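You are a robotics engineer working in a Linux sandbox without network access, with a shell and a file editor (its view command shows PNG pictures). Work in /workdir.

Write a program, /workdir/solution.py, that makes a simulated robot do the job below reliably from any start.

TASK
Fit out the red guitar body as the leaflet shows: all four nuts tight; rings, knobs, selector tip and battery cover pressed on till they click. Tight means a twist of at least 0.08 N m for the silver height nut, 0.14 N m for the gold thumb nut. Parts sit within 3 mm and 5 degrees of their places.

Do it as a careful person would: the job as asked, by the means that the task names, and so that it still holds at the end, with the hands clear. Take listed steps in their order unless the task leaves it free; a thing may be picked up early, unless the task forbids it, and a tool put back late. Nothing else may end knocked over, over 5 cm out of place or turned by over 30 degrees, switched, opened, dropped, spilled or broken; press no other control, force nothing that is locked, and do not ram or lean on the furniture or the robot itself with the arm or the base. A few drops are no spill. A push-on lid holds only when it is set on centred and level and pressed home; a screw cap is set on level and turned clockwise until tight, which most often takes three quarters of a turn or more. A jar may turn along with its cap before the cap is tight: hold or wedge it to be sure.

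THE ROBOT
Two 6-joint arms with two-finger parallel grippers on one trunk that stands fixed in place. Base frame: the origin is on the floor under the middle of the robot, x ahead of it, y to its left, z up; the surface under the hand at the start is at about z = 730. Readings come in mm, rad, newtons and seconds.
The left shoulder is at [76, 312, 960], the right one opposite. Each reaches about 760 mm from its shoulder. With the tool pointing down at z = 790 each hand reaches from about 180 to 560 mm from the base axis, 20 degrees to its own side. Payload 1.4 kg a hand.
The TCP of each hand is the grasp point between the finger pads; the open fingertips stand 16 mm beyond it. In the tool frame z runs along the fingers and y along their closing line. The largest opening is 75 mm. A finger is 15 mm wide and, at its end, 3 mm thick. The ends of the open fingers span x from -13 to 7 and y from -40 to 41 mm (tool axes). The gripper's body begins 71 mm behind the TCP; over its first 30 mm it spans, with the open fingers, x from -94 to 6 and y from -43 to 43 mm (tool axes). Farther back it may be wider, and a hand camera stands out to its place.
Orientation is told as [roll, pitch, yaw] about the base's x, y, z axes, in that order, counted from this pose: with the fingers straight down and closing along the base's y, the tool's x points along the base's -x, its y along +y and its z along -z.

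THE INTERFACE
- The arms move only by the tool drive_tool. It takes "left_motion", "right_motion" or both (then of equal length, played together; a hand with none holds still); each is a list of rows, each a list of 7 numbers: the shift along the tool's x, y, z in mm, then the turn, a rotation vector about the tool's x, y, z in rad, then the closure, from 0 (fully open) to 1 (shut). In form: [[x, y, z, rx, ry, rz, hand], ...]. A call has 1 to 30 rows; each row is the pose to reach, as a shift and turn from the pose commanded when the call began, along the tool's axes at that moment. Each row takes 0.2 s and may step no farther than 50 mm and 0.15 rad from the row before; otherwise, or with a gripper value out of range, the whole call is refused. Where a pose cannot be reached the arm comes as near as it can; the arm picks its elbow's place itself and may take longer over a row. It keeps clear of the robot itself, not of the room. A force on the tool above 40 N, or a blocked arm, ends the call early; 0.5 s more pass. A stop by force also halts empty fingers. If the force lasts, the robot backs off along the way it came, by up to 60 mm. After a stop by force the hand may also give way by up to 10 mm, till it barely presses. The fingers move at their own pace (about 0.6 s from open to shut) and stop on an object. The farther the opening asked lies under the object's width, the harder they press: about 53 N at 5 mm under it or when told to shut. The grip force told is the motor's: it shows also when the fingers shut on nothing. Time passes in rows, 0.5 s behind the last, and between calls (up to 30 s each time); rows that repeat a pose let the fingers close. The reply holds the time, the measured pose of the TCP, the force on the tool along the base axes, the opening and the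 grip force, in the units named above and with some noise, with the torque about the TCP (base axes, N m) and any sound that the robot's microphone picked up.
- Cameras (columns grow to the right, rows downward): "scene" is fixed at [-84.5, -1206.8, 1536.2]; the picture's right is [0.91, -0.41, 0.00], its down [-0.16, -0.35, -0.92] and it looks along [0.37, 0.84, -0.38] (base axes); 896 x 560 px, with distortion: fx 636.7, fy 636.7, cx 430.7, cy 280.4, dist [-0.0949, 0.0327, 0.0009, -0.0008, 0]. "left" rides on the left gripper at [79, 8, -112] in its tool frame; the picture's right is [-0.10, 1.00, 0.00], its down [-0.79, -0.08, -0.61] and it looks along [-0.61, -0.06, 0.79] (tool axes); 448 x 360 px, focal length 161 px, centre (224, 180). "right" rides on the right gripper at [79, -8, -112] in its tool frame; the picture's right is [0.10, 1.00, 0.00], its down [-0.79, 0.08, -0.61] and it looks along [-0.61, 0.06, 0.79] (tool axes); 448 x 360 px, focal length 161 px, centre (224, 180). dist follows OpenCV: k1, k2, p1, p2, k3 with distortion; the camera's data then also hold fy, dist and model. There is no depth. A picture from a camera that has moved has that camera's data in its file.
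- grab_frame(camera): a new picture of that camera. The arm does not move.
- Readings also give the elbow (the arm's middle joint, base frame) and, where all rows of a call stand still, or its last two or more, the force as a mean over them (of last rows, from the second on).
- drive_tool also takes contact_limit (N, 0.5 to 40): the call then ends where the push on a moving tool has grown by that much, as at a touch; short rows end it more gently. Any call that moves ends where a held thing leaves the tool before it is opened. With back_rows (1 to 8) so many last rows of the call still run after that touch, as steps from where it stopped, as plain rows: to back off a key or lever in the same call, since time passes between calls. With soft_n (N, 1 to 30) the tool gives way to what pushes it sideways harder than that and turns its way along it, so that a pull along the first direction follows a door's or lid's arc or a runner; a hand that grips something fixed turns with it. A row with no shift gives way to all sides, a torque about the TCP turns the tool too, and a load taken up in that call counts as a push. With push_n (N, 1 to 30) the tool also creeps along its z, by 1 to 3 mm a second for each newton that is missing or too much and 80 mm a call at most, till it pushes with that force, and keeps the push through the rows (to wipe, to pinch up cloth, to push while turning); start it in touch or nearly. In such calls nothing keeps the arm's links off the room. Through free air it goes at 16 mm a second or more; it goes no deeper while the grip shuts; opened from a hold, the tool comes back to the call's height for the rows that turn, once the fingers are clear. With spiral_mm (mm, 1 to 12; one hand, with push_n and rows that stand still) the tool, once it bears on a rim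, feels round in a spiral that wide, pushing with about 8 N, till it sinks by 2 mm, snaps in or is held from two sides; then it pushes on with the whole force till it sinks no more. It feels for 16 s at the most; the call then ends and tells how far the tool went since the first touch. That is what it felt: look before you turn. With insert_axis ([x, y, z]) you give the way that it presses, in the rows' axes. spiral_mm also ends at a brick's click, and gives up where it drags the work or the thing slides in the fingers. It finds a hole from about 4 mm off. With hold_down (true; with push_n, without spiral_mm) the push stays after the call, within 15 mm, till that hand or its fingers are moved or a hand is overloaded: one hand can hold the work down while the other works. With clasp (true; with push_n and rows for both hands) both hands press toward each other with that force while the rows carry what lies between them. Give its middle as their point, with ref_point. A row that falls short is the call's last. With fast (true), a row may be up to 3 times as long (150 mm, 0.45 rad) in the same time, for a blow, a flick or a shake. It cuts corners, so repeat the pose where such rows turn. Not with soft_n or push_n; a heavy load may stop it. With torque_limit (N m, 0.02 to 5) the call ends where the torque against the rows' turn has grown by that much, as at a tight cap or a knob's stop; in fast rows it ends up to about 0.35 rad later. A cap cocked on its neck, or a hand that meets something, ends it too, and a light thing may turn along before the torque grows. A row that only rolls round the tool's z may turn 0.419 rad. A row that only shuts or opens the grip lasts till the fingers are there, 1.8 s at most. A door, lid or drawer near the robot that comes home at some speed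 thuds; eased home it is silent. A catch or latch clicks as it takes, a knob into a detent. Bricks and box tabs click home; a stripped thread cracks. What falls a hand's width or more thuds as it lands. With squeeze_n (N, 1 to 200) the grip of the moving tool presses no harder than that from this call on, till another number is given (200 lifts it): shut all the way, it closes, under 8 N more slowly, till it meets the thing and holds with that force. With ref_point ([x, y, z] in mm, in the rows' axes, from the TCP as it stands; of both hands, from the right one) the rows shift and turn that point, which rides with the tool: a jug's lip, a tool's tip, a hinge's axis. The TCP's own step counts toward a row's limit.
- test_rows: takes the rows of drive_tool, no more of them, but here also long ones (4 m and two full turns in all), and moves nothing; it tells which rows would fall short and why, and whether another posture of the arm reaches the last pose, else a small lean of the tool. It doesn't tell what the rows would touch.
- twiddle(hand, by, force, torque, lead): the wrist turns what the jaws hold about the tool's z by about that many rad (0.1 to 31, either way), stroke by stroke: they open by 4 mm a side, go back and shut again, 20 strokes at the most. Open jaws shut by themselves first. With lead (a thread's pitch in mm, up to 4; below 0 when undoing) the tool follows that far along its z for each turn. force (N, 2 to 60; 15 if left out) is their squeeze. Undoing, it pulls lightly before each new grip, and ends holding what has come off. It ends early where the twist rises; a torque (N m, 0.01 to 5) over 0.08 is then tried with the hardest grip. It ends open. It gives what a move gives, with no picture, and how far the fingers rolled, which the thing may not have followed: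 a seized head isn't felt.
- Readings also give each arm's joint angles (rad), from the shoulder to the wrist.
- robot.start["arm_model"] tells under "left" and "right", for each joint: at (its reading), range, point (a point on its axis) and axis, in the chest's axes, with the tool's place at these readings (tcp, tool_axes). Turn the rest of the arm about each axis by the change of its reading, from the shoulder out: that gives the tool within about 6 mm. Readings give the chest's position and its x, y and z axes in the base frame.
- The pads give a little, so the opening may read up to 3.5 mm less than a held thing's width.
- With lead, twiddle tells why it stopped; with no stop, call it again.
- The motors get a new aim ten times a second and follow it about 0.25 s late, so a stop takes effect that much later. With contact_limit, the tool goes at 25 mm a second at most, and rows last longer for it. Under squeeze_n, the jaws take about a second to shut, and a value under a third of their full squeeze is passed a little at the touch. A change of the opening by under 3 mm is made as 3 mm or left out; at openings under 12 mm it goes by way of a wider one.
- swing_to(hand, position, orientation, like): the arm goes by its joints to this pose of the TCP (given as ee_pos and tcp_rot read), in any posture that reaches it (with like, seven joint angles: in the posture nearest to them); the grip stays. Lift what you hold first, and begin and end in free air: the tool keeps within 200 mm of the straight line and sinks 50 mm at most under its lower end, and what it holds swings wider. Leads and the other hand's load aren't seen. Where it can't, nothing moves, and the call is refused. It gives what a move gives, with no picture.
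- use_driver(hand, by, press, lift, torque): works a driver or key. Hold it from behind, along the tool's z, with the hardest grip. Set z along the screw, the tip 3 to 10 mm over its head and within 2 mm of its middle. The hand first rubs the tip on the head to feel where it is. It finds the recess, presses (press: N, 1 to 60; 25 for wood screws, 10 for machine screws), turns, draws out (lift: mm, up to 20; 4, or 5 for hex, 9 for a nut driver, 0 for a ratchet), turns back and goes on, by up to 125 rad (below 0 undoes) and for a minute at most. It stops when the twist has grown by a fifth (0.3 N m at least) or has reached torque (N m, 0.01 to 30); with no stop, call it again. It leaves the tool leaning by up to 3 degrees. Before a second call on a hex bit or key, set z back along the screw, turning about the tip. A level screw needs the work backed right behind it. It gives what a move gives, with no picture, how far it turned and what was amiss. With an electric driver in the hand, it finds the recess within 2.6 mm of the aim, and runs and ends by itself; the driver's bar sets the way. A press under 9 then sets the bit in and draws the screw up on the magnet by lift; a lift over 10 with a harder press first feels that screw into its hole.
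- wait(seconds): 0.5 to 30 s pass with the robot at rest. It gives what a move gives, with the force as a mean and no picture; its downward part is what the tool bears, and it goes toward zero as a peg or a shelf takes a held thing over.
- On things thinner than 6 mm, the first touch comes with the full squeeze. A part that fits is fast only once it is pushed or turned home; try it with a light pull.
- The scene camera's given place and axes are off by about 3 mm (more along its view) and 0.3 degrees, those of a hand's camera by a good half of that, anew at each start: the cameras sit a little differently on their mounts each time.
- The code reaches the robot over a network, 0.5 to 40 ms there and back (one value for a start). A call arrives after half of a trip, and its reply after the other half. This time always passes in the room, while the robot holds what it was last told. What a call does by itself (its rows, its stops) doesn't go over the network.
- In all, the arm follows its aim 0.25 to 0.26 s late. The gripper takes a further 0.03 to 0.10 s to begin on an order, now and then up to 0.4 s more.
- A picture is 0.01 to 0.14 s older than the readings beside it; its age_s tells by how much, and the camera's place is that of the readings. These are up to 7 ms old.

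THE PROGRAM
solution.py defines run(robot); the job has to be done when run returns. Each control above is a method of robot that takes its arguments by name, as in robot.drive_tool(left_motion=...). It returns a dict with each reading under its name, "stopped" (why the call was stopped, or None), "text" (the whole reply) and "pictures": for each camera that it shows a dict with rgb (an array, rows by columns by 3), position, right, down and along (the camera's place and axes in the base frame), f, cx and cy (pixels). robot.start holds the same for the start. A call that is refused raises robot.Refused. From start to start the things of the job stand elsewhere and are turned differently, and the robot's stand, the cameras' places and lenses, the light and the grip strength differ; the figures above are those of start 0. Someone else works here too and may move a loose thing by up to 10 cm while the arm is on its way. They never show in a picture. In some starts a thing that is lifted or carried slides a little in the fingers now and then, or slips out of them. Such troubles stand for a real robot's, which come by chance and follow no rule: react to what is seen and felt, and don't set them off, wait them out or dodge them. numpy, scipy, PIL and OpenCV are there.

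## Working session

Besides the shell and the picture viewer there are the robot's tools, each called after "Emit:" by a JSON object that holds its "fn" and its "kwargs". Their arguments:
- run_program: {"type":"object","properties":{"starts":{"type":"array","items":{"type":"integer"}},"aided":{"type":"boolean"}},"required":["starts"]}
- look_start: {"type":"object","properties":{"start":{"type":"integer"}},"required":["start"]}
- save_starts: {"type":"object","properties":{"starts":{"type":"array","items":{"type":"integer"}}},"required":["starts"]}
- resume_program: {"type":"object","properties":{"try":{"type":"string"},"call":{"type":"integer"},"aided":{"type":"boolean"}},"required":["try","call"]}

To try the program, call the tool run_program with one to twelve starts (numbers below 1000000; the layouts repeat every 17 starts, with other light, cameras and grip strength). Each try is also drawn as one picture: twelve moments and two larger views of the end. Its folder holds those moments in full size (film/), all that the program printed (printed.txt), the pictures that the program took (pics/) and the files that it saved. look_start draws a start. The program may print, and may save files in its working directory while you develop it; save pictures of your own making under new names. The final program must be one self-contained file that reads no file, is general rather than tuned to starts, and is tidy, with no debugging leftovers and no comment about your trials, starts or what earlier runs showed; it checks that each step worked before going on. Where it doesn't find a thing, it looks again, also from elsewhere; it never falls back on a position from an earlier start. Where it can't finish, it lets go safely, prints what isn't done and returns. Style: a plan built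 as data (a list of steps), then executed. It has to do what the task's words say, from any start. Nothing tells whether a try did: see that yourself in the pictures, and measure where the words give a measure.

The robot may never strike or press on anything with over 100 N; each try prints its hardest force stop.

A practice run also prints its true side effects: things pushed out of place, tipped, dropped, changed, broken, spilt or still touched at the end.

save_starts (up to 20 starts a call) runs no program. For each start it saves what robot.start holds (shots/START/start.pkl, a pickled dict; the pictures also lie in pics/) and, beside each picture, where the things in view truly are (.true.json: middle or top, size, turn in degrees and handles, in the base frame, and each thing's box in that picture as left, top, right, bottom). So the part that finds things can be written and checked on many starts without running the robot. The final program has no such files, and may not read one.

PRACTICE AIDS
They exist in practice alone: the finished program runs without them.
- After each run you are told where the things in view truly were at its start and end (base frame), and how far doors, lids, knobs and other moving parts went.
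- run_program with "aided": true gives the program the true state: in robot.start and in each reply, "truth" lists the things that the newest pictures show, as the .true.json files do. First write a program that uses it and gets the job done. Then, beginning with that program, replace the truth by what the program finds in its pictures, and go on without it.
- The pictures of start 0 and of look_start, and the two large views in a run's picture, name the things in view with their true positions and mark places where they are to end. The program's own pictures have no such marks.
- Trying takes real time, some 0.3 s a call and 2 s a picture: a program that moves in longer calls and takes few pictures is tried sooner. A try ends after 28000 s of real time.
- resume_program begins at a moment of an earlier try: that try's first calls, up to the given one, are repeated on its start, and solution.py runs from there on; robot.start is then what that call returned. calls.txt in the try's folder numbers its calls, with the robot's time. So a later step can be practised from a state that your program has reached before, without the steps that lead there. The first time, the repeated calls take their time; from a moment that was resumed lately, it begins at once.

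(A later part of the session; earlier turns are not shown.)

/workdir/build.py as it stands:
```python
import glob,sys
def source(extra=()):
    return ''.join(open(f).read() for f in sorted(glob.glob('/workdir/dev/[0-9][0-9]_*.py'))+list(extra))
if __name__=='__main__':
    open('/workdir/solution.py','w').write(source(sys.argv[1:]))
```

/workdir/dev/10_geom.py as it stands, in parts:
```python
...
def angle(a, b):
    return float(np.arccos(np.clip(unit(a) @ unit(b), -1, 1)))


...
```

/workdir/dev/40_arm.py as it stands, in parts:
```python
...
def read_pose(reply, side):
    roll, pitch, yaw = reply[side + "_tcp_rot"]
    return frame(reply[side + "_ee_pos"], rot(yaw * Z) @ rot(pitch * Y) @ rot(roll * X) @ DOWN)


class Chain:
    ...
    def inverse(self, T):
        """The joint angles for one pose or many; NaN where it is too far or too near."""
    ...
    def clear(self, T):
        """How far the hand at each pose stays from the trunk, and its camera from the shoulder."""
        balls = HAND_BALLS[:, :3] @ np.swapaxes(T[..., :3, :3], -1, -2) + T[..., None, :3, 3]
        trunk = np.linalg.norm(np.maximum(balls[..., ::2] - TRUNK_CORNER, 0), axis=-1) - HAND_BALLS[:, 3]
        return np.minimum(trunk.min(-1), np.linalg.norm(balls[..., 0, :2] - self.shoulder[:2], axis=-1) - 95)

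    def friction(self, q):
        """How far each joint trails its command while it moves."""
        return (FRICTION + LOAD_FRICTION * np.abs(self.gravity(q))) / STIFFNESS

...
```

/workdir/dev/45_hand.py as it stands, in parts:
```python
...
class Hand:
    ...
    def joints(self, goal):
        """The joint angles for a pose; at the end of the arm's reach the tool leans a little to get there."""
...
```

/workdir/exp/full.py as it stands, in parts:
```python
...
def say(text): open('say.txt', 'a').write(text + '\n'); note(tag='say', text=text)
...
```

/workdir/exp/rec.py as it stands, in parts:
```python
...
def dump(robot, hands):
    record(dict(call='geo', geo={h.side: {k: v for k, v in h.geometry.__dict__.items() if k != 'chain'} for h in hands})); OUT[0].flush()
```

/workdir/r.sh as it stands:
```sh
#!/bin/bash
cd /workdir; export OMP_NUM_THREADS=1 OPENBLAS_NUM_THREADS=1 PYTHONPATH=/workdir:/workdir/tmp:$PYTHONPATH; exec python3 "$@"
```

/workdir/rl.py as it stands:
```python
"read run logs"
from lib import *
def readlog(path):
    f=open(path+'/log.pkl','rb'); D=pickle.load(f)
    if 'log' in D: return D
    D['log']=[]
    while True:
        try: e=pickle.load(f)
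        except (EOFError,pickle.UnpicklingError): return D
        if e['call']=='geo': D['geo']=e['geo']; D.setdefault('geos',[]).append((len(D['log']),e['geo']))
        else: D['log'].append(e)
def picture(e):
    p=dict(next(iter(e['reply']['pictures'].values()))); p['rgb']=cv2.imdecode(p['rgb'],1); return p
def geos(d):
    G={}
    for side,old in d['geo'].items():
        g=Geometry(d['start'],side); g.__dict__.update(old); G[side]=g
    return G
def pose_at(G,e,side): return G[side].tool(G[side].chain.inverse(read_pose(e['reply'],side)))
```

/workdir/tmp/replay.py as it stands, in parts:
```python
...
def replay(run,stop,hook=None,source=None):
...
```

Emit:
{"fn": "run_program", "kwargs": {"starts": [92,94], "aided": true}}

```text
start 92: the program ran to its end; ended at 1019 s after 462 calls; force stops 0; side effects: guitar wheel0 is still touched; picture: runs/025_start92/film.png
truly, at the start (base frame, mm): black guitar pickup middle [554.0, 408.0, 755.0], turned -172.0 degrees; silver guitar pickup middle [462.0, 446.0, 749.0], turned 90.0 degrees; silver guitar bridge middle [411.0, 151.0, 747.0], turned 175.0 degrees; gold tailpiece middle [371.0, 245.0, 736.0], turned 0.0 degrees; silver control plate middle [483.0, -437.0, 754.0], turned 42.0 degrees; pickup selector middle [584.0, -324.0, 763.0], turned -161.0 degrees; blue preamp battery middle [421.0, -239.0, 750.0], turned 176.0 degrees; cream pickup ring middle [630.0, 412.0, 746.0], turned -159.0 degrees; cream pickup ring middle [701.0, 289.0, 747.0], turned 75.0 degrees; gold thumb nut middle [588.0, 220.0, 748.0], turned -108.0 degrees; silver height nut middle [420.0, 304.0, 746.0], turned -147.0 degrees; gold thumb nut middle [366.0, 337.0, 740.0], turned -81.0 degrees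; black control knob middle [722.0, -256.0, 740.0], turned -104.0 degrees; black control knob middle [534.0, -345.0, 750.0], turned 89.0 degrees; orange selector tip middle [406.0, -184.0, 748.0], turned 63.0 degrees; black battery cover middle [445.0, -327.0, 751.0], turned -178.0 degrees
truly, at the end (base frame, mm): black guitar pickup middle [554.0, 408.0, 755.0], turned -173.0 degrees; silver guitar pickup middle [462.0, 446.0, 749.0], turned 90.0 degrees; silver guitar bridge middle [411.0, 151.0, 747.0], turned 175.0 degrees; gold tailpiece middle [371.0, 245.0, 736.0], turned 0.0 degrees; silver control plate middle [483.0, -437.0, 754.0], turned 42.0 degrees; pickup selector middle [584.0, -324.0, 763.0], turned -161.0 degrees; blue preamp battery middle [421.0, -239.0, 750.0], turned 176.0 degrees; cream pickup ring middle [701.0, 289.0, 747.0], turned 75.0 degrees; silver height nut middle [604.0, 69.0, 784.0], turned 116.0 degrees; gold thumb nut middle [588.0, 220.0, 748.0], turned -108.0 degrees; black control knob middle [722.0, -256.0, 740.0], turned -104.0 degrees; black control knob middle [534.0, -345.0, 750.0], turned 89.0 degrees; orange selector tip middle [406.0, -184.0, 748.0], turned 63.0 degrees; black battery cover middle [445.0, -327.0, 751.0], turned -179.0 degrees; red travel guitar body middle [567.0, -12.0, 773.0], turned -90.0 degrees; travel guitar work board middle [546.0, -10.0, 746.0], turned -90.0 degrees
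TIME UP

start 94: the program ran to its end; ended at 868 s after 402 calls; force stops 0; side effects: guitar body is still touched; guitar wheel1 is still touched; picture: runs/025_start94/film.png
truly, at the start (base frame, mm): black guitar pickup middle [436.0, 425.0, 755.0], turned -90.0 degrees; silver guitar pickup middle [439.0, 356.0, 755.0], turned -123.0 degrees; silver guitar bridge middle [505.0, 451.0, 747.0], turned -16.0 degrees; gold tailpiece middle [295.0, 455.0, 748.0], turned 21.0 degrees; silver control plate middle [615.0, -261.0, 754.0], turned 120.0 degrees; pickup selector middle [579.0, -341.0, 763.0], turned 171.0 degrees; blue preamp battery middle [455.0, -304.0, 750.0], turned 83.0 degrees; cream pickup ring middle [629.0, 475.0, 742.0], turned -103.0 degrees; cream pickup ring middle [604.0, 371.0, 747.0], turned -128.0 degrees; silver height nut middle [282.0, 169.0, 746.0], turned -36.0 degrees; gold thumb nut middle [263.0, 77.0, 740.0], turned -82.0 degrees; silver height nut middle [435.0, 273.0, 746.0], turned -15.0 degrees; gold thumb nut middle [623.0, 240.0, 736.0], turned 94.0 degrees; black control knob middle [337.0, -161.0, 750.0], turned 9.0 degrees; black control knob middle [492.0, -206.0, 750.0], turned 88.0 degrees; orange selector tip middle [455.0, -225.0, 748.0], turned 124.0 degrees
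truly, at the end (base frame, mm): gold tailpiece middle [295.0, 455.0, 748.0], turned 21.0 degrees; silver control plate middle [615.0, -261.0, 754.0], turned 120.0 degrees; pickup selector middle [579.0, -341.0, 763.0], turned 171.0 degrees; blue preamp battery middle [455.0, -304.0, 750.0], turned 83.0 degrees; silver height nut middle [503.0, 123.0, 784.0], turned 70.0 degrees; gold thumb nut middle [263.0, 77.0, 740.0], turned -82.0 degrees; silver height nut middle [429.0, 123.0, 785.0], turned 41.0 degrees; gold thumb nut middle [623.0, 240.0, 736.0], turned 94.0 degrees; black control knob middle [337.0, -161.0, 750.0], turned 9.0 degrees; black control knob middle [492.0, -206.0, 750.0], turned 88.0 degrees; orange selector tip middle [455.0, -225.0, 748.0], turned 124.0 degrees; black battery cover middle [405.0, -381.0, 748.0], turned 8.0 degrees; red travel guitar body middle [467.0, 42.0, 773.0], turned -90.0 degrees; travel guitar work board middle [446.0, 40.0, 746.0], turned -90.0 degrees; purple jack plug middle [682.0, 322.0, 736.0], turned 180.0 degrees; travel guitar leaflet middle [794.0, 42.0, 863.0], turned -80.0 degrees
TIME UP
```

```bash
cd /workdir && cat > tmp/s.sh <<'E'
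#!/bin/bash
# compact say.txt
sed 's/  */ /g; s/\[ /[/g; s/ \]/]/g; s/\. / /g; s/\.\]/]/g' /workdir/runs/$1/say.txt
E
chmod +x tmp/s.sh; tmp/s.sh 025_start92 | cut -c1-130 | awk 'NR<=34 || /turned (5\.[7-9]|6)/ || /miss/ || !/turned/' | head -110
```

```text
body [559.4 -5.6] known 23 ['tailpiece off 12', 'height nut off 144', 'bridge off 56', 'thumb nut off 133', 'black pickup off 59',
height nut t 140 call 89 real 77 cpu 23
 seen [0.97] [0.71] [-310.2 -146.1 -32] T0 err [0.4 0 0] trueT 0
 plan 7.7 take 1.6 onward 4.5 stops 0
 seen [1.1] [0.71] [-207.5 110.8 -32] T0 err [1.2 -0.1 0] trueT 0
 plan 9.9 take 3.1 onward 4.5 stops 63
 seen [1.01, 0.68] [0.69, 0.54] [-208.3 110.8 -32] T0 err [0.4 -0.1 0] trueT 0
 left tilt 38 final True opening 38 miss [-0.5 -0.6 1.7]
 width 17.5 of 20.0
 load 0.60 value -0.21 gain 0.05 moved 0.5 err [-0 -0.2 0.1] trueT 0
 fitting at tilt 38 lift 0.0
 load 0.50 value -0.13 gain 0.10 moved 0.3 err [1.1 -0.3 -0.5] trueT 2
 load 0.56 value -0.19 gain 0.09 moved 0.2 err [1.3 0 -0.2] trueT 1
 dab 0 aim [0 0] top 14.5 landed [-1.3 -0 15.1] now [-1.5 0.6 15.3]
 load 0.62 value -0.21 gain 0.06 moved 0.2 err [1.6 -0.3 -0.6] trueT 1
 dab 1 aim [0.5 0] top 15.3 landed [0 -1.4 15.6] now [-0.1 -0.3 8.7]
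 sink left -0.5 z 25.4 F [5.5, -1.0, -0.1] w 17.5
 inspect 0.51 n 53 like 0.38 off [0.4 -0.4 0.7 -0.7 1.9 0] true [-79.6 36.9 11] yaw 97.0 T 0
 strokes left tilt 38 turn 75
 TROUBLE the fingers did not get round the height nut | 
 inspect 0.47 n 46 like 0.23 off [0.7 -0.4 -1.6 1.3 0.7 0] true [-79.6 36.9 11] yaw 97.0 T 0
 strokes left tilt 45 turn 75
 miss [-1.2 -1.5 -0.9] w 18.5 true [-79.6 36.9 11] yaw 97.0 T 0
 turned 0.14 twist 0.18 w 18.5 off [-0.8 -0.8 -1.3 -0.6 0.4 0.1] Tz 0.14 F [-8.9, 2.0, 3.9]
 turned 0.21 twist 0.21 w 18.5 off [-1 -0 -1.4 -0.2 0.1 0.4] Tz 0.13 F [-11.7, 1.9, 2.5]
 miss [-1.6 -0.7 -1] w 17.5 true [-79.6 36.9 11] yaw 25.0 T 0
 turned 0.35 twist 0.16 w 17.5 off [-0.3 -0.3 -1.5 0 0 0.4] Tz 0.12 F [-8.0, 0.5, 2.8]
 turned 0.42 twist 0.17 w 17.5 off [-0.2 -0 -1.6 -0.1 0.2 0.3] Tz 0.11 F [-9.9, 0.8, 2.7]
 miss [-1.2 -0.4 -1.1] w 18.5 true [-79.6 36.9 11] yaw -52.0 T 0
 turned 0.56 twist 0.16 w 18.5 off [-0.8 0.5 -1.3 0 -0.1 0.4] Tz 0.12 F [-9.0, 2.3, 3.8]
 turned 0.62 twist 0.20 w 18.5 off [-0.6 0.5 -1.5 -0.2 0 0.3] Tz 0.13 F [-9.8, 0.7, 2.0]
 miss [-1.4 -0.9 -0] w 18.5 true [-79.6 36.9 10] yaw -128.0 T 0
 turned 0.77 twist 0.15 w 18.5 off [-0.1 -0.4 -0.3 0.1 -0.2 0.3] Tz 0.12 F [-7.9, 1.6, 3.6]
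 turned 0.83 twist 0.18 w 18.5 off [-0.5 0.3 -0.2 -0.4 -0.1 0.6] Tz 0.11 F [-9.8, 0.6, 2.9]
 miss [-1.3 1.2 0.1] w 17.5 true [-79.6 36.9 10] yaw 159.0 T 0
 miss [-1 -0.9 -2.8] w 18.5 true [-79.6 36.9 10] yaw 83.0 T 0
 miss [-2.4 -1.3 -0.3] w 18.5 true [-79.6 36.9 10] yaw 7.0 T 0
 miss [-0.6 -1.2 -1.5] w 17.5 true [-79.6 36.9 10] yaw -65.0 T 0
 miss [1.2 0.9 1.1] w 18.5 true [-79.6 36.9 10] yaw -141.0 T 0
 miss [-0 0.8 -0.1] w 18.5 true [-78.6 36.9 9] yaw 141.0 T 0
 miss [-0.5 0 0] w 17.5 true [-78.6 36.9 9] yaw 68.0 T 0
 miss [-1.6 -0.7 -0.7] w 18.5 true [-78.6 36.9 9] yaw -7.0 T 0
 miss [-0.2 -0.9 3.9] w 18.5 true [-78.6 36.9 9] yaw -84.0 T 0
 miss [1 -0.1 -0.1] w 17.5 true [-78.6 36.9 9] yaw -157.0 T 0
 miss [-0.4 0.8 -0.1] w 18.5 true [-78.6 36.9 9] yaw 128.0 T 0
 miss [-0.3 -1.9 -1.3] w 18.5 true [-77.6 36.9 8] yaw 52.0 T 0
 miss [-0.8 1.1 -0.9] w 17.5 true [-77.6 36.9 8] yaw -20.0 T 0
 miss [-0.2 1.4 0.6] w 18.5 true [-77.6 36.9 8] yaw -98.0 T 0
 miss [-1.8 -1.2 0.1] w 18.5 true [-77.6 36.9 8] yaw -174.0 T 0
 miss [0 -0.8 -1.5] w 17.5 true [-77.6 36.9 8] yaw 113.0 T 0
 miss [-0.4 -0.5 -2] w 18.5 true [-77.6 36.9 8] yaw 39.0 T 0
 miss [0.5 -1 -0.6] w 18.5 true [-76.6 36.9 7] yaw -38.0 T 0
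 miss [-2 0.3 -1.4] w 17.5 true [-77.6 36.9 7] yaw -111.0 T 0
 miss [-0.1 -0.6 -1.9] w 18.5 true [-76.6 36.9 7] yaw 173.0 T 0
 miss [-0.3 -1.2 -0.9] w 18.5 true [-76.6 36.9 7] yaw 96.0 T 0
 miss [-0.5 -0.7 -0] w 17.5 true [-76.6 36.9 7] yaw 24.0 T 0
 miss [-0.7 0.2 0.6] w 18.5 true [-76.6 36.9 7] yaw -52.0 T 0
 miss [-0.2 0.2 0] w 18.5 true [-75.6 37.9 6] yaw -128.0 T 0
 turned 5.77 twist 0.15 w 18.5 off [-1.1 0.8 -0.2 0.2 -0.2 0.7] Tz 0.11 F [-6.8, 1.9, 3.8]
 turned 5.83 twist 0.16 w 18.5 off [-1.8 1.1 -0.4 -0.2 -0.3 0.5] Tz 0.07 F [-10.8, 2.1, 3.5]
 miss [0.6 0.5 -0.1] w 17.5 true [-75.6 37.9 6] yaw 160.0 T 0
 turned 5.89 twist 0.10 w 17.5 off [-0.9 1.4 -0.3 0.4 0 0.5] Tz 0.11 F [7.8, -3.9, -0.1]
 turned 5.92 twist 0.12 w 17.5 off [0.2 1 -0.2 0.5 -0 0.3] Tz 0.11 F [-6.1, 2.4, 3.6]
 turned 5.95 twist 0.13 w 17.5 off [0.2 1.3 -0.3 0.1 0.1 0.7] Tz 0.11 F [-6.8, 1.4, 3.1]
TIME UP
end t 1019 call 462 real 541 cpu 60
```

```bash
cd /workdir && head -1 runs/025_start92/say.txt; tmp/s.sh 025_start94 | cut -c1-130 | awk '/turned (5\.[89]|6)/ || !/turned|miss \[.*w /' | head -50; cat > tmp/trace.py <<'E'
"trace.py RUN 'text' k before after : poses of the calls around a say line"
from rl import *
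run,text,k,a,b=sys.argv[1],sys.argv[2],*map(int,sys.argv[3:6]); d=readlog('runs/'+run); L=d['log']
i=[j for j,e in enumerate(L) if e.get('tag')=='say' and text in e['text']][k]
d['geo']=([g for n,g in d['geos'] if n>i]+[d['geo']])[0]; G=geos(d); np.set_printoptions(precision=1)
n0=[e['n'] for e in L[:i] if 'n' in e][-1]; n=0
for e in L:
    n=e.get('n',n)
    if not n0-a<n<=n0+b: continue
    if e.get('tag')=='say': print('   >',e['text'].strip()[:110])
    elif e['call']=='drive_tool':
        s='left' if 'left_motion' in e['args'] else 'right'; T=pose_at(G,e,s); r=e['reply']; q=G[s].chain.inverse(read_pose(r,s))
        print(n,s[0],len(e['args'][s+'_motion']),T[:3,3],'T%.0f'%np.degrees(angle(T[:3,2],-Z)),'F',r[s+'_ft_force'],'w',r[s+'_width'],(r['stopped'] or '')[:50],*([q.round(2).tolist()] if len(sys.argv)>6 else []))
    elif e['call']!='note': print(n,e['call'])
E
./r.sh tmp/trace.py 025_start92 TROUBLE 0 22 0 q
```

```text
body [559.4  -5.6] known 23 ['tailpiece off 12', 'height nut off 144', 'bridge off 56', 'thumb nut off 133', 'black pickup off 59', 'ring off 39', 'control plate off 55']
body [466 42.3] known 22 ['bridge off 61', 'thumb nut off 421', 'silver pickup off 54', 'ring off 36', 'control plate off 56']
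height nut t 138 call 89 real 74 cpu 20
 seen [1.1] [0.77] [-125.7 -183.9 -32] T0 err [-0.1 0.2 0] trueT 0
 plan 3.2 take 1.6 onward 1.4 stops 0
 seen [1.08, 0.87] [0.76, 0.53] [-125.7 -184.1 -32] T0 err [-0 0 0] trueT 0
 left tilt 0 final True opening 38 miss [-0.8 -0 1.4]
 width 17.7 of 20.0
 load 0.49 value 0.62 gain 0.04 moved 0.9 err [-1 -1.4 0.4] trueT 0
 fitting at tilt 2 lift 0.0
 load 0.55 value 0.31 gain 0.09 moved 1.5 err [-1.5 0.4 0.8] trueT 2
 load 0.37 value 0.48 gain 0.10 moved 1.1 err [-0.3 0.6 0.4] trueT 0
 dab 0 aim [0 0] top 14.5 landed [-0.4 -0.3 11.9] now [-0.6 -1 2.4]
 sink left 0.2 z 25.0 F [1.1, 0.0, 0.6] w 17.5
 inspect 0.63 n 46 like 0.74 off [0.2 0.4 -1.8 1.9 2.1 0] true [-79.7 36.9 11] yaw 69.0 T 0
 strokes left tilt 8 turn 180
 turned 5.89 twist 0.20 w 17.5 off [1.5 -0.4 1.5 0.3 -0.3 0.9] Tz 0.19 F [9.9, -4.5, 0.2]
 turned 5.92 twist 0.27 w 17.5 off [1.7 -0.5 1.3 0.2 -0.4 1.5] Tz 0.26 F [9.3, -4.7, 0.7]
 turned 5.95 twist 0.31 w 17.5 off [1.6 -0.5 1.3 0 -0.3 1.6] Tz 0.3 F [8.3, -3.5, 0.2]
 turned 5.98 twist 0.30 w 18.7 off [-0.3 0.3 1.6 -0.1 -0 1.7] Tz 0.3 F [-8.7, 2.2, 3.6]
 turned 6.02 twist 0.06 w 17.9 off [0.2 0.5 1.6 -0.1 -0.1 0.3] Tz 0.06 F [-7.6, 3.0, 4.0]
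 turned 6.05 twist 0.63 w 17.6 off [1.5 -0.3 1.8 -0.4 -0.6 3.4] Tz 0.64 F [-5.6, 1.3, 4.0]
 turned 6.08 twist 0.56 w 18.5 off [1 -0.4 1.7 -0.8 -1.1 3.6] Tz 0.57 F [-8.3, 2.0, 3.3]
height nut t 545 call 265 real 344 cpu 27
 seen [0.9] [0.65] [-228.9 -31.4 -32] T0 err [0.8 -0.3 0] trueT 0
 plan 3.2 take 1.6 onward 1.4 stops 0
 seen [0.86, 1.16] [0.66, 0.67] [-229.2 -31.5 -32] T0 err [0.5 -0.4 0] trueT 0
 left tilt 0 final True opening 38 miss [-0.9 -1.5 1.8]
 width 18.6 of 20.0
 load 0.48 value 0.79 gain 0.00 moved 0.7 err [0.5 -1.2 0.3] trueT 0
 fitting at tilt 2 lift 0.0
 load 0.47 value 0.06 gain 0.06 moved 1.5 err [0.8 0 1.4] trueT 2
 load 0.44 value 0.37 gain 0.10 moved 0.5 err [1.2 -0.2 1] trueT 0
 dab 0 aim [0 0] top 14.5 landed [-0.6 -0.5 7.9] now [-0.6 -0.5 7.9]
 sink left 0.9 z 25.7 F [2.2, -1.3, -0.2] w 18.5
 inspect 0.71 n 46 like 0.62 off [0.6 -0.2 -0.1 2.1 1.4 -0] true [-79.7 -37.1 11] yaw -54.0 T 0
 strokes left tilt 0 turn 180
TIME UP
end t 868 call 402 real 542 cpu 34
130 l 12 [-86.8  33.2  33.9] T37 F [-9.1, 1.3, 1.7] w 17.5  [0.31, 1.06, 0.97, 0.6, 1.15, -0.6]
   > dab 1 aim [0.5 0. ] top 15.3 landed [ 0.  -1.4 15.6] now [-0.1 -0.3  8.7]
131 l 12 [-85.9  34.2  26.1] T38 F [5.5, -1.0, -0.1] w 17.5  [0.31, 1.05, 1.02, 0.53, 1.14, -0.6]
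   > sink left -0.5 z 25.4 F [5.5, -1.0, -0.1] w 17.5
132 l 1 [-85.8  33.9  25.8] T38 F [-0.7, -0.8, -0.3] w 22.5  [0.31, 1.05, 1.02, 0.53, 1.14, -0.6]
133 l 1 [-85.8  33.9  25.8] T38 F [0.6, 0.1, 0.4] w 36.5  [0.31, 1.05, 1.02, 0.53, 1.14, -0.6]
134 l 8 [-84.8  37.1  72.2] T38 F [0.1, -0.1, -3.6] w 36.5  [0.31, 1.01, 0.91, 0.66, 1.14, -0.6]
135 grab_frame
   > inspect 0.51 n 53 like 0.38 off [ 0.4 -0.4  0.7 -0.7  1.9  0. ] true [-79.6  36.9  11. ] yaw 97.0 T 0
136 l 17 [-78.7  31.1  68.1] T37 F [-0.6, 0.7, 0.9] w 32.5  [0.48, 1.02, 0.91, 0.68, 1.97, 0.64]
137 swing_to
   > strokes left tilt 38 turn 75
138 grab_frame
139 l 17 [-78.3  33.1  38.7] T38 F [3.0, -1.8, -0.7] w 32.5  [0.48, 1.05, 0.96, 0.59, 1.99, 0.65]
140 l 14 [-79.1  29.1  36.8] T37 F [3.2, -1.4, 0.2] w 32.5  [0.48, 1.04, 0.99, 0.58, 1.99, 0.65]
141 l 14 [-77.2  33.8  39.2] T38 F [4.6, -2.9, 0.6] w 32.5  [0.48, 1.06, 0.95, 0.6, 2.0, 0.66]
142 l 14 [-79.9  31.4  35.2] T37 F [2.1, -1.1, 0.0] w 32.5  [0.48, 1.06, 0.97, 0.6, 1.99, 0.66]
143 l 12 [-81.   27.4  19.2] T37 F [3.0, -1.1, -0.6] w 32.5  [0.48, 1.06, 1.02, 0.55, 1.99, 0.65]
144 l 11 [-82.2  31.   24.9] T38 F [-0.9, 0.6, 0.0] w 32.5  [0.47, 1.06, 1.01, 0.54, 1.99, 0.65]
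145 l 16 [-79.4  29.4  35.9] T38 F [0.6, 1.2, -0.6] w 32.5  [0.48, 1.04, 0.99, 0.58, 1.99, 0.65]
146 l 12 [-80.9  29.9  21. ] T37 F [7.4, -4.2, -0.8] w 32.5  [0.48, 1.07, 0.99, 0.56, 1.99, 0.65]
147 l 10 [-77.4  33.8  25.3] T38 F [2.7, -1.5, -0.4] w 32.5  [0.48, 1.08, 0.97, 0.56, 2.0, 0.65]
148 l 15 [-79.1  33.7  35.5] T38 F [-1.8, 1.1, -0.6] w 32.5  [0.48, 1.06, 0.96, 0.59, 1.99, 0.65]
149 l 14 [-80.   32.1  38.6] T38 F [3.9, -1.9, 1.5] w 32.5  [0.48, 1.05, 0.96, 0.6, 1.99, 0.66]
150 l 12 [-80.8  29.5  21.7] T38 F [-1.2, 0.2, -0.7] w 32.5  [0.48, 1.06, 1.01, 0.54, 2.0, 0.66]
151 l 10 [-81.5  28.1  19.5] T37 F [4.2, -2.6, -0.8] w 32.5  [0.48, 1.06, 1.02, 0.54, 1.99, 0.65]
   > TROUBLE the fingers did not get round the height nut |
```

```bash
cd /workdir && tmp/s.sh 025_start94 | cut -c1-110 | awk 'NR>16 && NR<100' | grep -E "miss|turned (5|6)" | tail -24; cat > tmp/x8.py <<'E'
from rl import *
from replay import replay
R=[]
def hook(g):
    H=g['Hand']; old=H.glide
    def glide(self,goal,force=None,shake=g['MILD'],step=5.0):
        q0=self.q; lead=self.lead; m=old(self,goal,force,shake,step)
        R.append((len(shake),self.q-self.joints(goal),self.joints(goal)-q0,self.trim.copy(),self.chain.friction(self.q),m,self.load is not None,g['FAKE'].i)); return m
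    H.glide=glide
out={}
for run in sys.argv[1:]:
    R.clear(); replay(run,10000 and len([e for e in readlog('runs/'+run)['log'] if e['call']!='note']),hook); out[run]=list(R)
    for n in(12,8,0):
        S=[r for r in R if r[0]==n]; e=np.array([r[1] for r in S])*1e3; m=np.array([r[5] for r in S])
        print(run,n,len(S),'mean',e.mean(0).round(1),'sd',e.std(0).round(1),'xyz',m.mean(0)[:3].round(1),m.std(0)[:3].round(1),'trim sd',(np.array([r[3] for r in S]).std(0)*1e3).round(1))
pickle.dump(out,open('tmp/x8.pkl','wb'))
E
./r.sh tmp/x8.py 025_start92 025_start94
```

```text
 miss [-0.1 0.1 -0.7] w 18.3 true [-79.7 36.9 9] yaw -117.0 T 0
 miss [-0.1 0.3 0.7] w 18.1 true [-79.7 36.9 8] yaw 60.0 T 0
 miss [0.1 -0.6 -0.1] w 17.5 true [-79.7 36.9 8] yaw -126.0 T 0
 miss [-0.3 -0.2 0.1] w 17.5 true [-79.7 36.9 8] yaw 53.0 T 0
 miss [0.1 0.5 0.6] w 17.5 true [-79.7 36.9 7] yaw -127.0 T 0
 turned 5.00 twist 0.18 w 17.5 off [-0.1 0.2 0.2 0.1 0 0.6] Tz 0.19 F [8.0, -4.6, -1.1]
 miss [-0 0.2 1] w 17.6 true [-79.7 36.9 7] yaw 55.0 T 0
 turned 5.14 twist 0.11 w 17.6 off [1.5 -0.9 1.1 -0.4 -0.2 0.6] Tz 0.13 F [-7.8, 2.6, 3.6]
 turned 5.29 twist 0.21 w 17.6 off [1.9 -0.7 1 0.1 -0.1 0.7] Tz 0.2 F [3.9, -1.9, 0.8]
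 turned 5.43 twist 0.15 w 17.6 off [0.4 -0.1 0.7 -0.2 0.3 0.3] Tz 0.15 F [8.7, -4.3, 0.4]
 turned 5.50 twist 0.16 w 17.6 off [-0.2 0.1 0.7 -0 0.2 0.9] Tz 0.17 F [7.2, -5.5, -1.4]
 miss [0.3 0.2 1.4] w 17.6 true [-79.7 36.9 6] yaw -126.0 T 0
 turned 5.64 twist 0.11 w 17.5 off [1.4 -0.5 1.5 -0.3 -0.4 0.8] Tz 0.12 F [-5.8, 1.3, 3.5]
 turned 5.79 twist 0.11 w 17.5 off [1.7 -0.5 1.2 0.2 -0.2 0.7] Tz 0.12 F [-4.9, 2.4, 0.6]
 turned 5.89 twist 0.20 w 17.5 off [1.5 -0.4 1.5 0.3 -0.3 0.9] Tz 0.19 F [9.9, -4.5, 0.2]
 turned 5.92 twist 0.27 w 17.5 off [1.7 -0.5 1.3 0.2 -0.4 1.5] Tz 0.26 F [9.3, -4.7, 0.7]
 turned 5.95 twist 0.31 w 17.5 off [1.6 -0.5 1.3 0 -0.3 1.6] Tz 0.3 F [8.3, -3.5, 0.2]
 miss [-0.5 0.2 1.7] w 18.7 true [-79.7 36.9 6] yaw 72.0 T 0
 turned 5.98 twist 0.30 w 18.7 off [-0.3 0.3 1.6 -0.1 -0 1.7] Tz 0.3 F [-8.7, 2.2, 3.6]
 turned 6.02 twist 0.06 w 17.9 off [0.2 0.5 1.6 -0.1 -0.1 0.3] Tz 0.06 F [-7.6, 3.0, 4.0]
 turned 6.05 twist 0.63 w 17.6 off [1.5 -0.3 1.8 -0.4 -0.6 3.4] Tz 0.64 F [-5.6, 1.3, 4.0]
 turned 6.08 twist 0.56 w 18.5 off [1 -0.4 1.7 -0.8 -1.1 3.6] Tz 0.57 F [-8.3, 2.0, 3.3]
 left tilt 0 final True opening 38 miss [-0.9 -1.5 1.8]
 miss [-0.1 -0.4 -0.4] w 18.6 true [-79.7 -38.1 11] yaw -54.0 T 0
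025_start92 12 79 mean [ 0.   0.  -0.5  0.  -0.   0. ] sd [1.9 5.8 9.5 5.8 2.4 2.7] xyz [-0.  -0.1  0. ] [1.2 1.3 2.3] trim sd [0.8 4.3 5.8 3.2 1.5 1.2]
025_start92 8 61 mean [-0.6 -0.8  1.9 -0.9 -0.3 -0.7] sd [ 1.8  5.3 11.1  6.4  2.   2.1] xyz [-0.6 -0.3 -0.2] [1.5 1.7 2.2] trim sd [0.8 3.7 5.6 2.7 1.  1.2]
025_start92 0 32 mean [-0.  -3.3 -7.   2.5  0.5 -1.9] sd [ 1.8  6.2 11.1  6.8  2.6  3.1] xyz [-0.   1.6  2.7] [1.  1.6 2.3] trim sd [0.8 3.4 5.2 2.5 1.2 1.2]
025_start94 12 32 mean [ 0.1 -0.  -0.2  0.1 -0.   0.2] sd [1.2 2.7 4.5 3.2 1.1 2.3] xyz [ 0.  -0.1 -0.1] [0.6 0.6 1. ] trim sd [0.8 1.2 2.8 1.9 0.6 1. ]
025_start94 8 28 mean [-0.6 -0.8 -1.4  2.2 -0.7 -0.7] sd [1.  2.7 4.7 4.5 1.5 2.3] xyz [-0.1 -0.   0.6] [0.6 0.6 1. ] trim sd [0.8 1.3 2.9 1.9 0.6 1.2]
025_start94 0 27 mean [-1.5 -7.3 -2.4  2.8  2.2 -2.6] sd [1.3 3.  4.8 4.3 2.9 4.5] xyz [-0.6  1.3  2.9] [0.6 0.6 1. ] trim sd [0.9 1.3 3.  1.9 0.6 1.1]
```

```bash
cd /workdir && ls && wc -l dev/*.py | tail -15 && cat b.sh r.sh && cat exp/full.py
```

```text
b.sh
bak
build.py
data
dev
dev_ctx6
exp
label.py
label2.py
label3.py
label4.py
lib.py
net.py
off.py
pack.py
pics
r.sh
rl.py
runs
shots
solution.py
start0
tmp
tools.py
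truthlist.py
vl.py
   158 dev/20_shapes.py
   199 dev/25_kinds.py
   138 dev/30_fit.py
   189 dev/40_arm.py
   259 dev/45_hand.py
    74 dev/50_body.py
   214 dev/55_plan.py
   214 dev/60_see.py
   537 dev/70_act.py
    81 dev/80_job.py
   835 dev/95_weights.py
    28 dev/base0.py
    73 dev/base1.py
    25 dev/kin0.py
  3267 total
#!/bin/bash
cd /workdir && python3 build.py exp/rec.py exp/full.py ${1:+exp/$1.py} && python3 -c "exec(open('solution.py').read())"
#!/bin/bash
cd /workdir; export OMP_NUM_THREADS=1 OPENBLAS_NUM_THREADS=1 PYTHONPATH=/workdir:/workdir/tmp:$PYTHONPATH; exec python3 "$@"
CAP = 3600; T0 = time.time(); real_run = run; BENCH = []
_init = Bench.__init__
def _new(self, robot): _init(self, robot); BENCH.append(self)
Bench.__init__ = _new
NAMES = {'black guitar pickup': BLACK_PICKUP, 'silver guitar pickup': SILVER_PICKUP, 'silver guitar bridge': BRIDGE, 'gold tailpiece': TAILPIECE, 'silver control plate': PLATE, 'pickup selector': SELECTOR, 'blue preamp battery': BATTERY, 'cream pickup ring': RING, 'silver height nut': HEIGHT_NUT, 'gold thumb nut': THUMB_NUT, 'black control knob': KNOB, 'orange selector tip': TIP, 'black battery cover': COVER}
def say(text): open('say.txt', 'a').write(text + '\n'); note(tag='say', text=text)
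def extra(text): return ' | '.join(l for l in text.split('\n') if not l.startswith(('left_', 'right_', 'chest', 'head', 't:', 'left joints', 'right joints', 'truth')))[:300]
def reading(hand):
    r = hand.reply; s = hand.side
    return 'z %.1f F %s w %.1f' % (hand.pose[2, 3], r[s + '_ft_force'], hand.width)
def _true(hand, part):
    b = hand.geometry.body; B = frame([1.35, .9, 0]) @ inv(frame([467 + 50 * round((b[0, 3] - 467) / 50), 42 + 50 * round((b[1, 3] - 42) / 50), 778], rot(-np.pi / 2 * Z)))
    ts = [(apply(B, t['centre']), t) for t in hand.robot.truth or [] if NAMES.get(t['name']) is part.kind]
    return min(ts, key=lambda a: np.linalg.norm(a[0] - part.place)) if ts else (None, None)
def against_truth(hand, part):
    p, t = _true(hand, part)
    return '' if t is None else 'err %s trueT %s' % (part.place - p, t.get('tilt'))
def truth_only(hand, part):
    if not hand.robot.start.get('truth'): return ''
    p, t = _true(hand, part)
    return '' if t is None else 'true %s yaw %s T %s' % (p, t['yaw'], t.get('tilt'))
def known_parts(bench):
    seen = SEEN; dump(None, bench.hands)
    h = bench.hands[0]; keep = h.robot.truth; h.robot.truth = list(seen.values()); out = []
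    for p in bench.parts:
        q, t = _true(h, p)
        if t is not None and np.linalg.norm(q - p.place) > 8: out.append('%s off %.0f' % (p.kind.name, np.linalg.norm(q - p.place)))
    h.robot.truth = keep
    return 'body %s known %d %s' % (h.geometry.body[:2, 3], len(bench.parts), out)
def run(robot):
    robot = Rec(robot)
    try: real_run(robot)
    except Exception: say(traceback.format_exc()); print('CRASH')
    except TimeUp: say('TIME UP'); print('TIME UP')
    say('end t %.0f call %d real %.0f cpu %.0f' % (robot.t, robot.n, time.time() - T0, time.process_time()))
    dump(robot, BENCH[0].hands)
def last_stroke():
    e = [e for e in LOG if e['call'] == 'drive_tool'][-1]; r = e['reply']; side = 'left' if 'left_motion' in e['args'] else 'right'
    return 'Tz %s F %s' % (r[side + '_wrist_torque'][2], r[side + '_ft_force'])
def last_stop():
    for e in list(LOG)[::-1][:14]:
        if e['call'] == 'drive_tool' and (e['reply']['stopped'] or 'out of reach' in e['reply']['text']): return extra(e['reply']['text'])
    return ''
FAILED, BUGS = [], []
_do_step = do_step
def do_step(bench, step):
    robot = bench.hands[0].robot
    say(f"{step.kind.name} t {robot.t:.0f} call {robot.n} real {time.time() - T0:.0f} cpu {time.process_time():.0f}"); dump(robot, bench.hands)
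    if step.on in FAILED: return
    try: return _do_step(bench, step)
    except Trouble as error: say(f'  FAILED {error}'); print('FAILED', step.kind.name)
    except Exception:
        say('  BUG ' + traceback.format_exc()[-700:]); print('BUG', step.kind.name); BUGS.append(1)
        if len(BUGS) > 1: raise
        with contextlib.suppress(Trouble): bench.recover()
    FAILED.append(step.kind)
```

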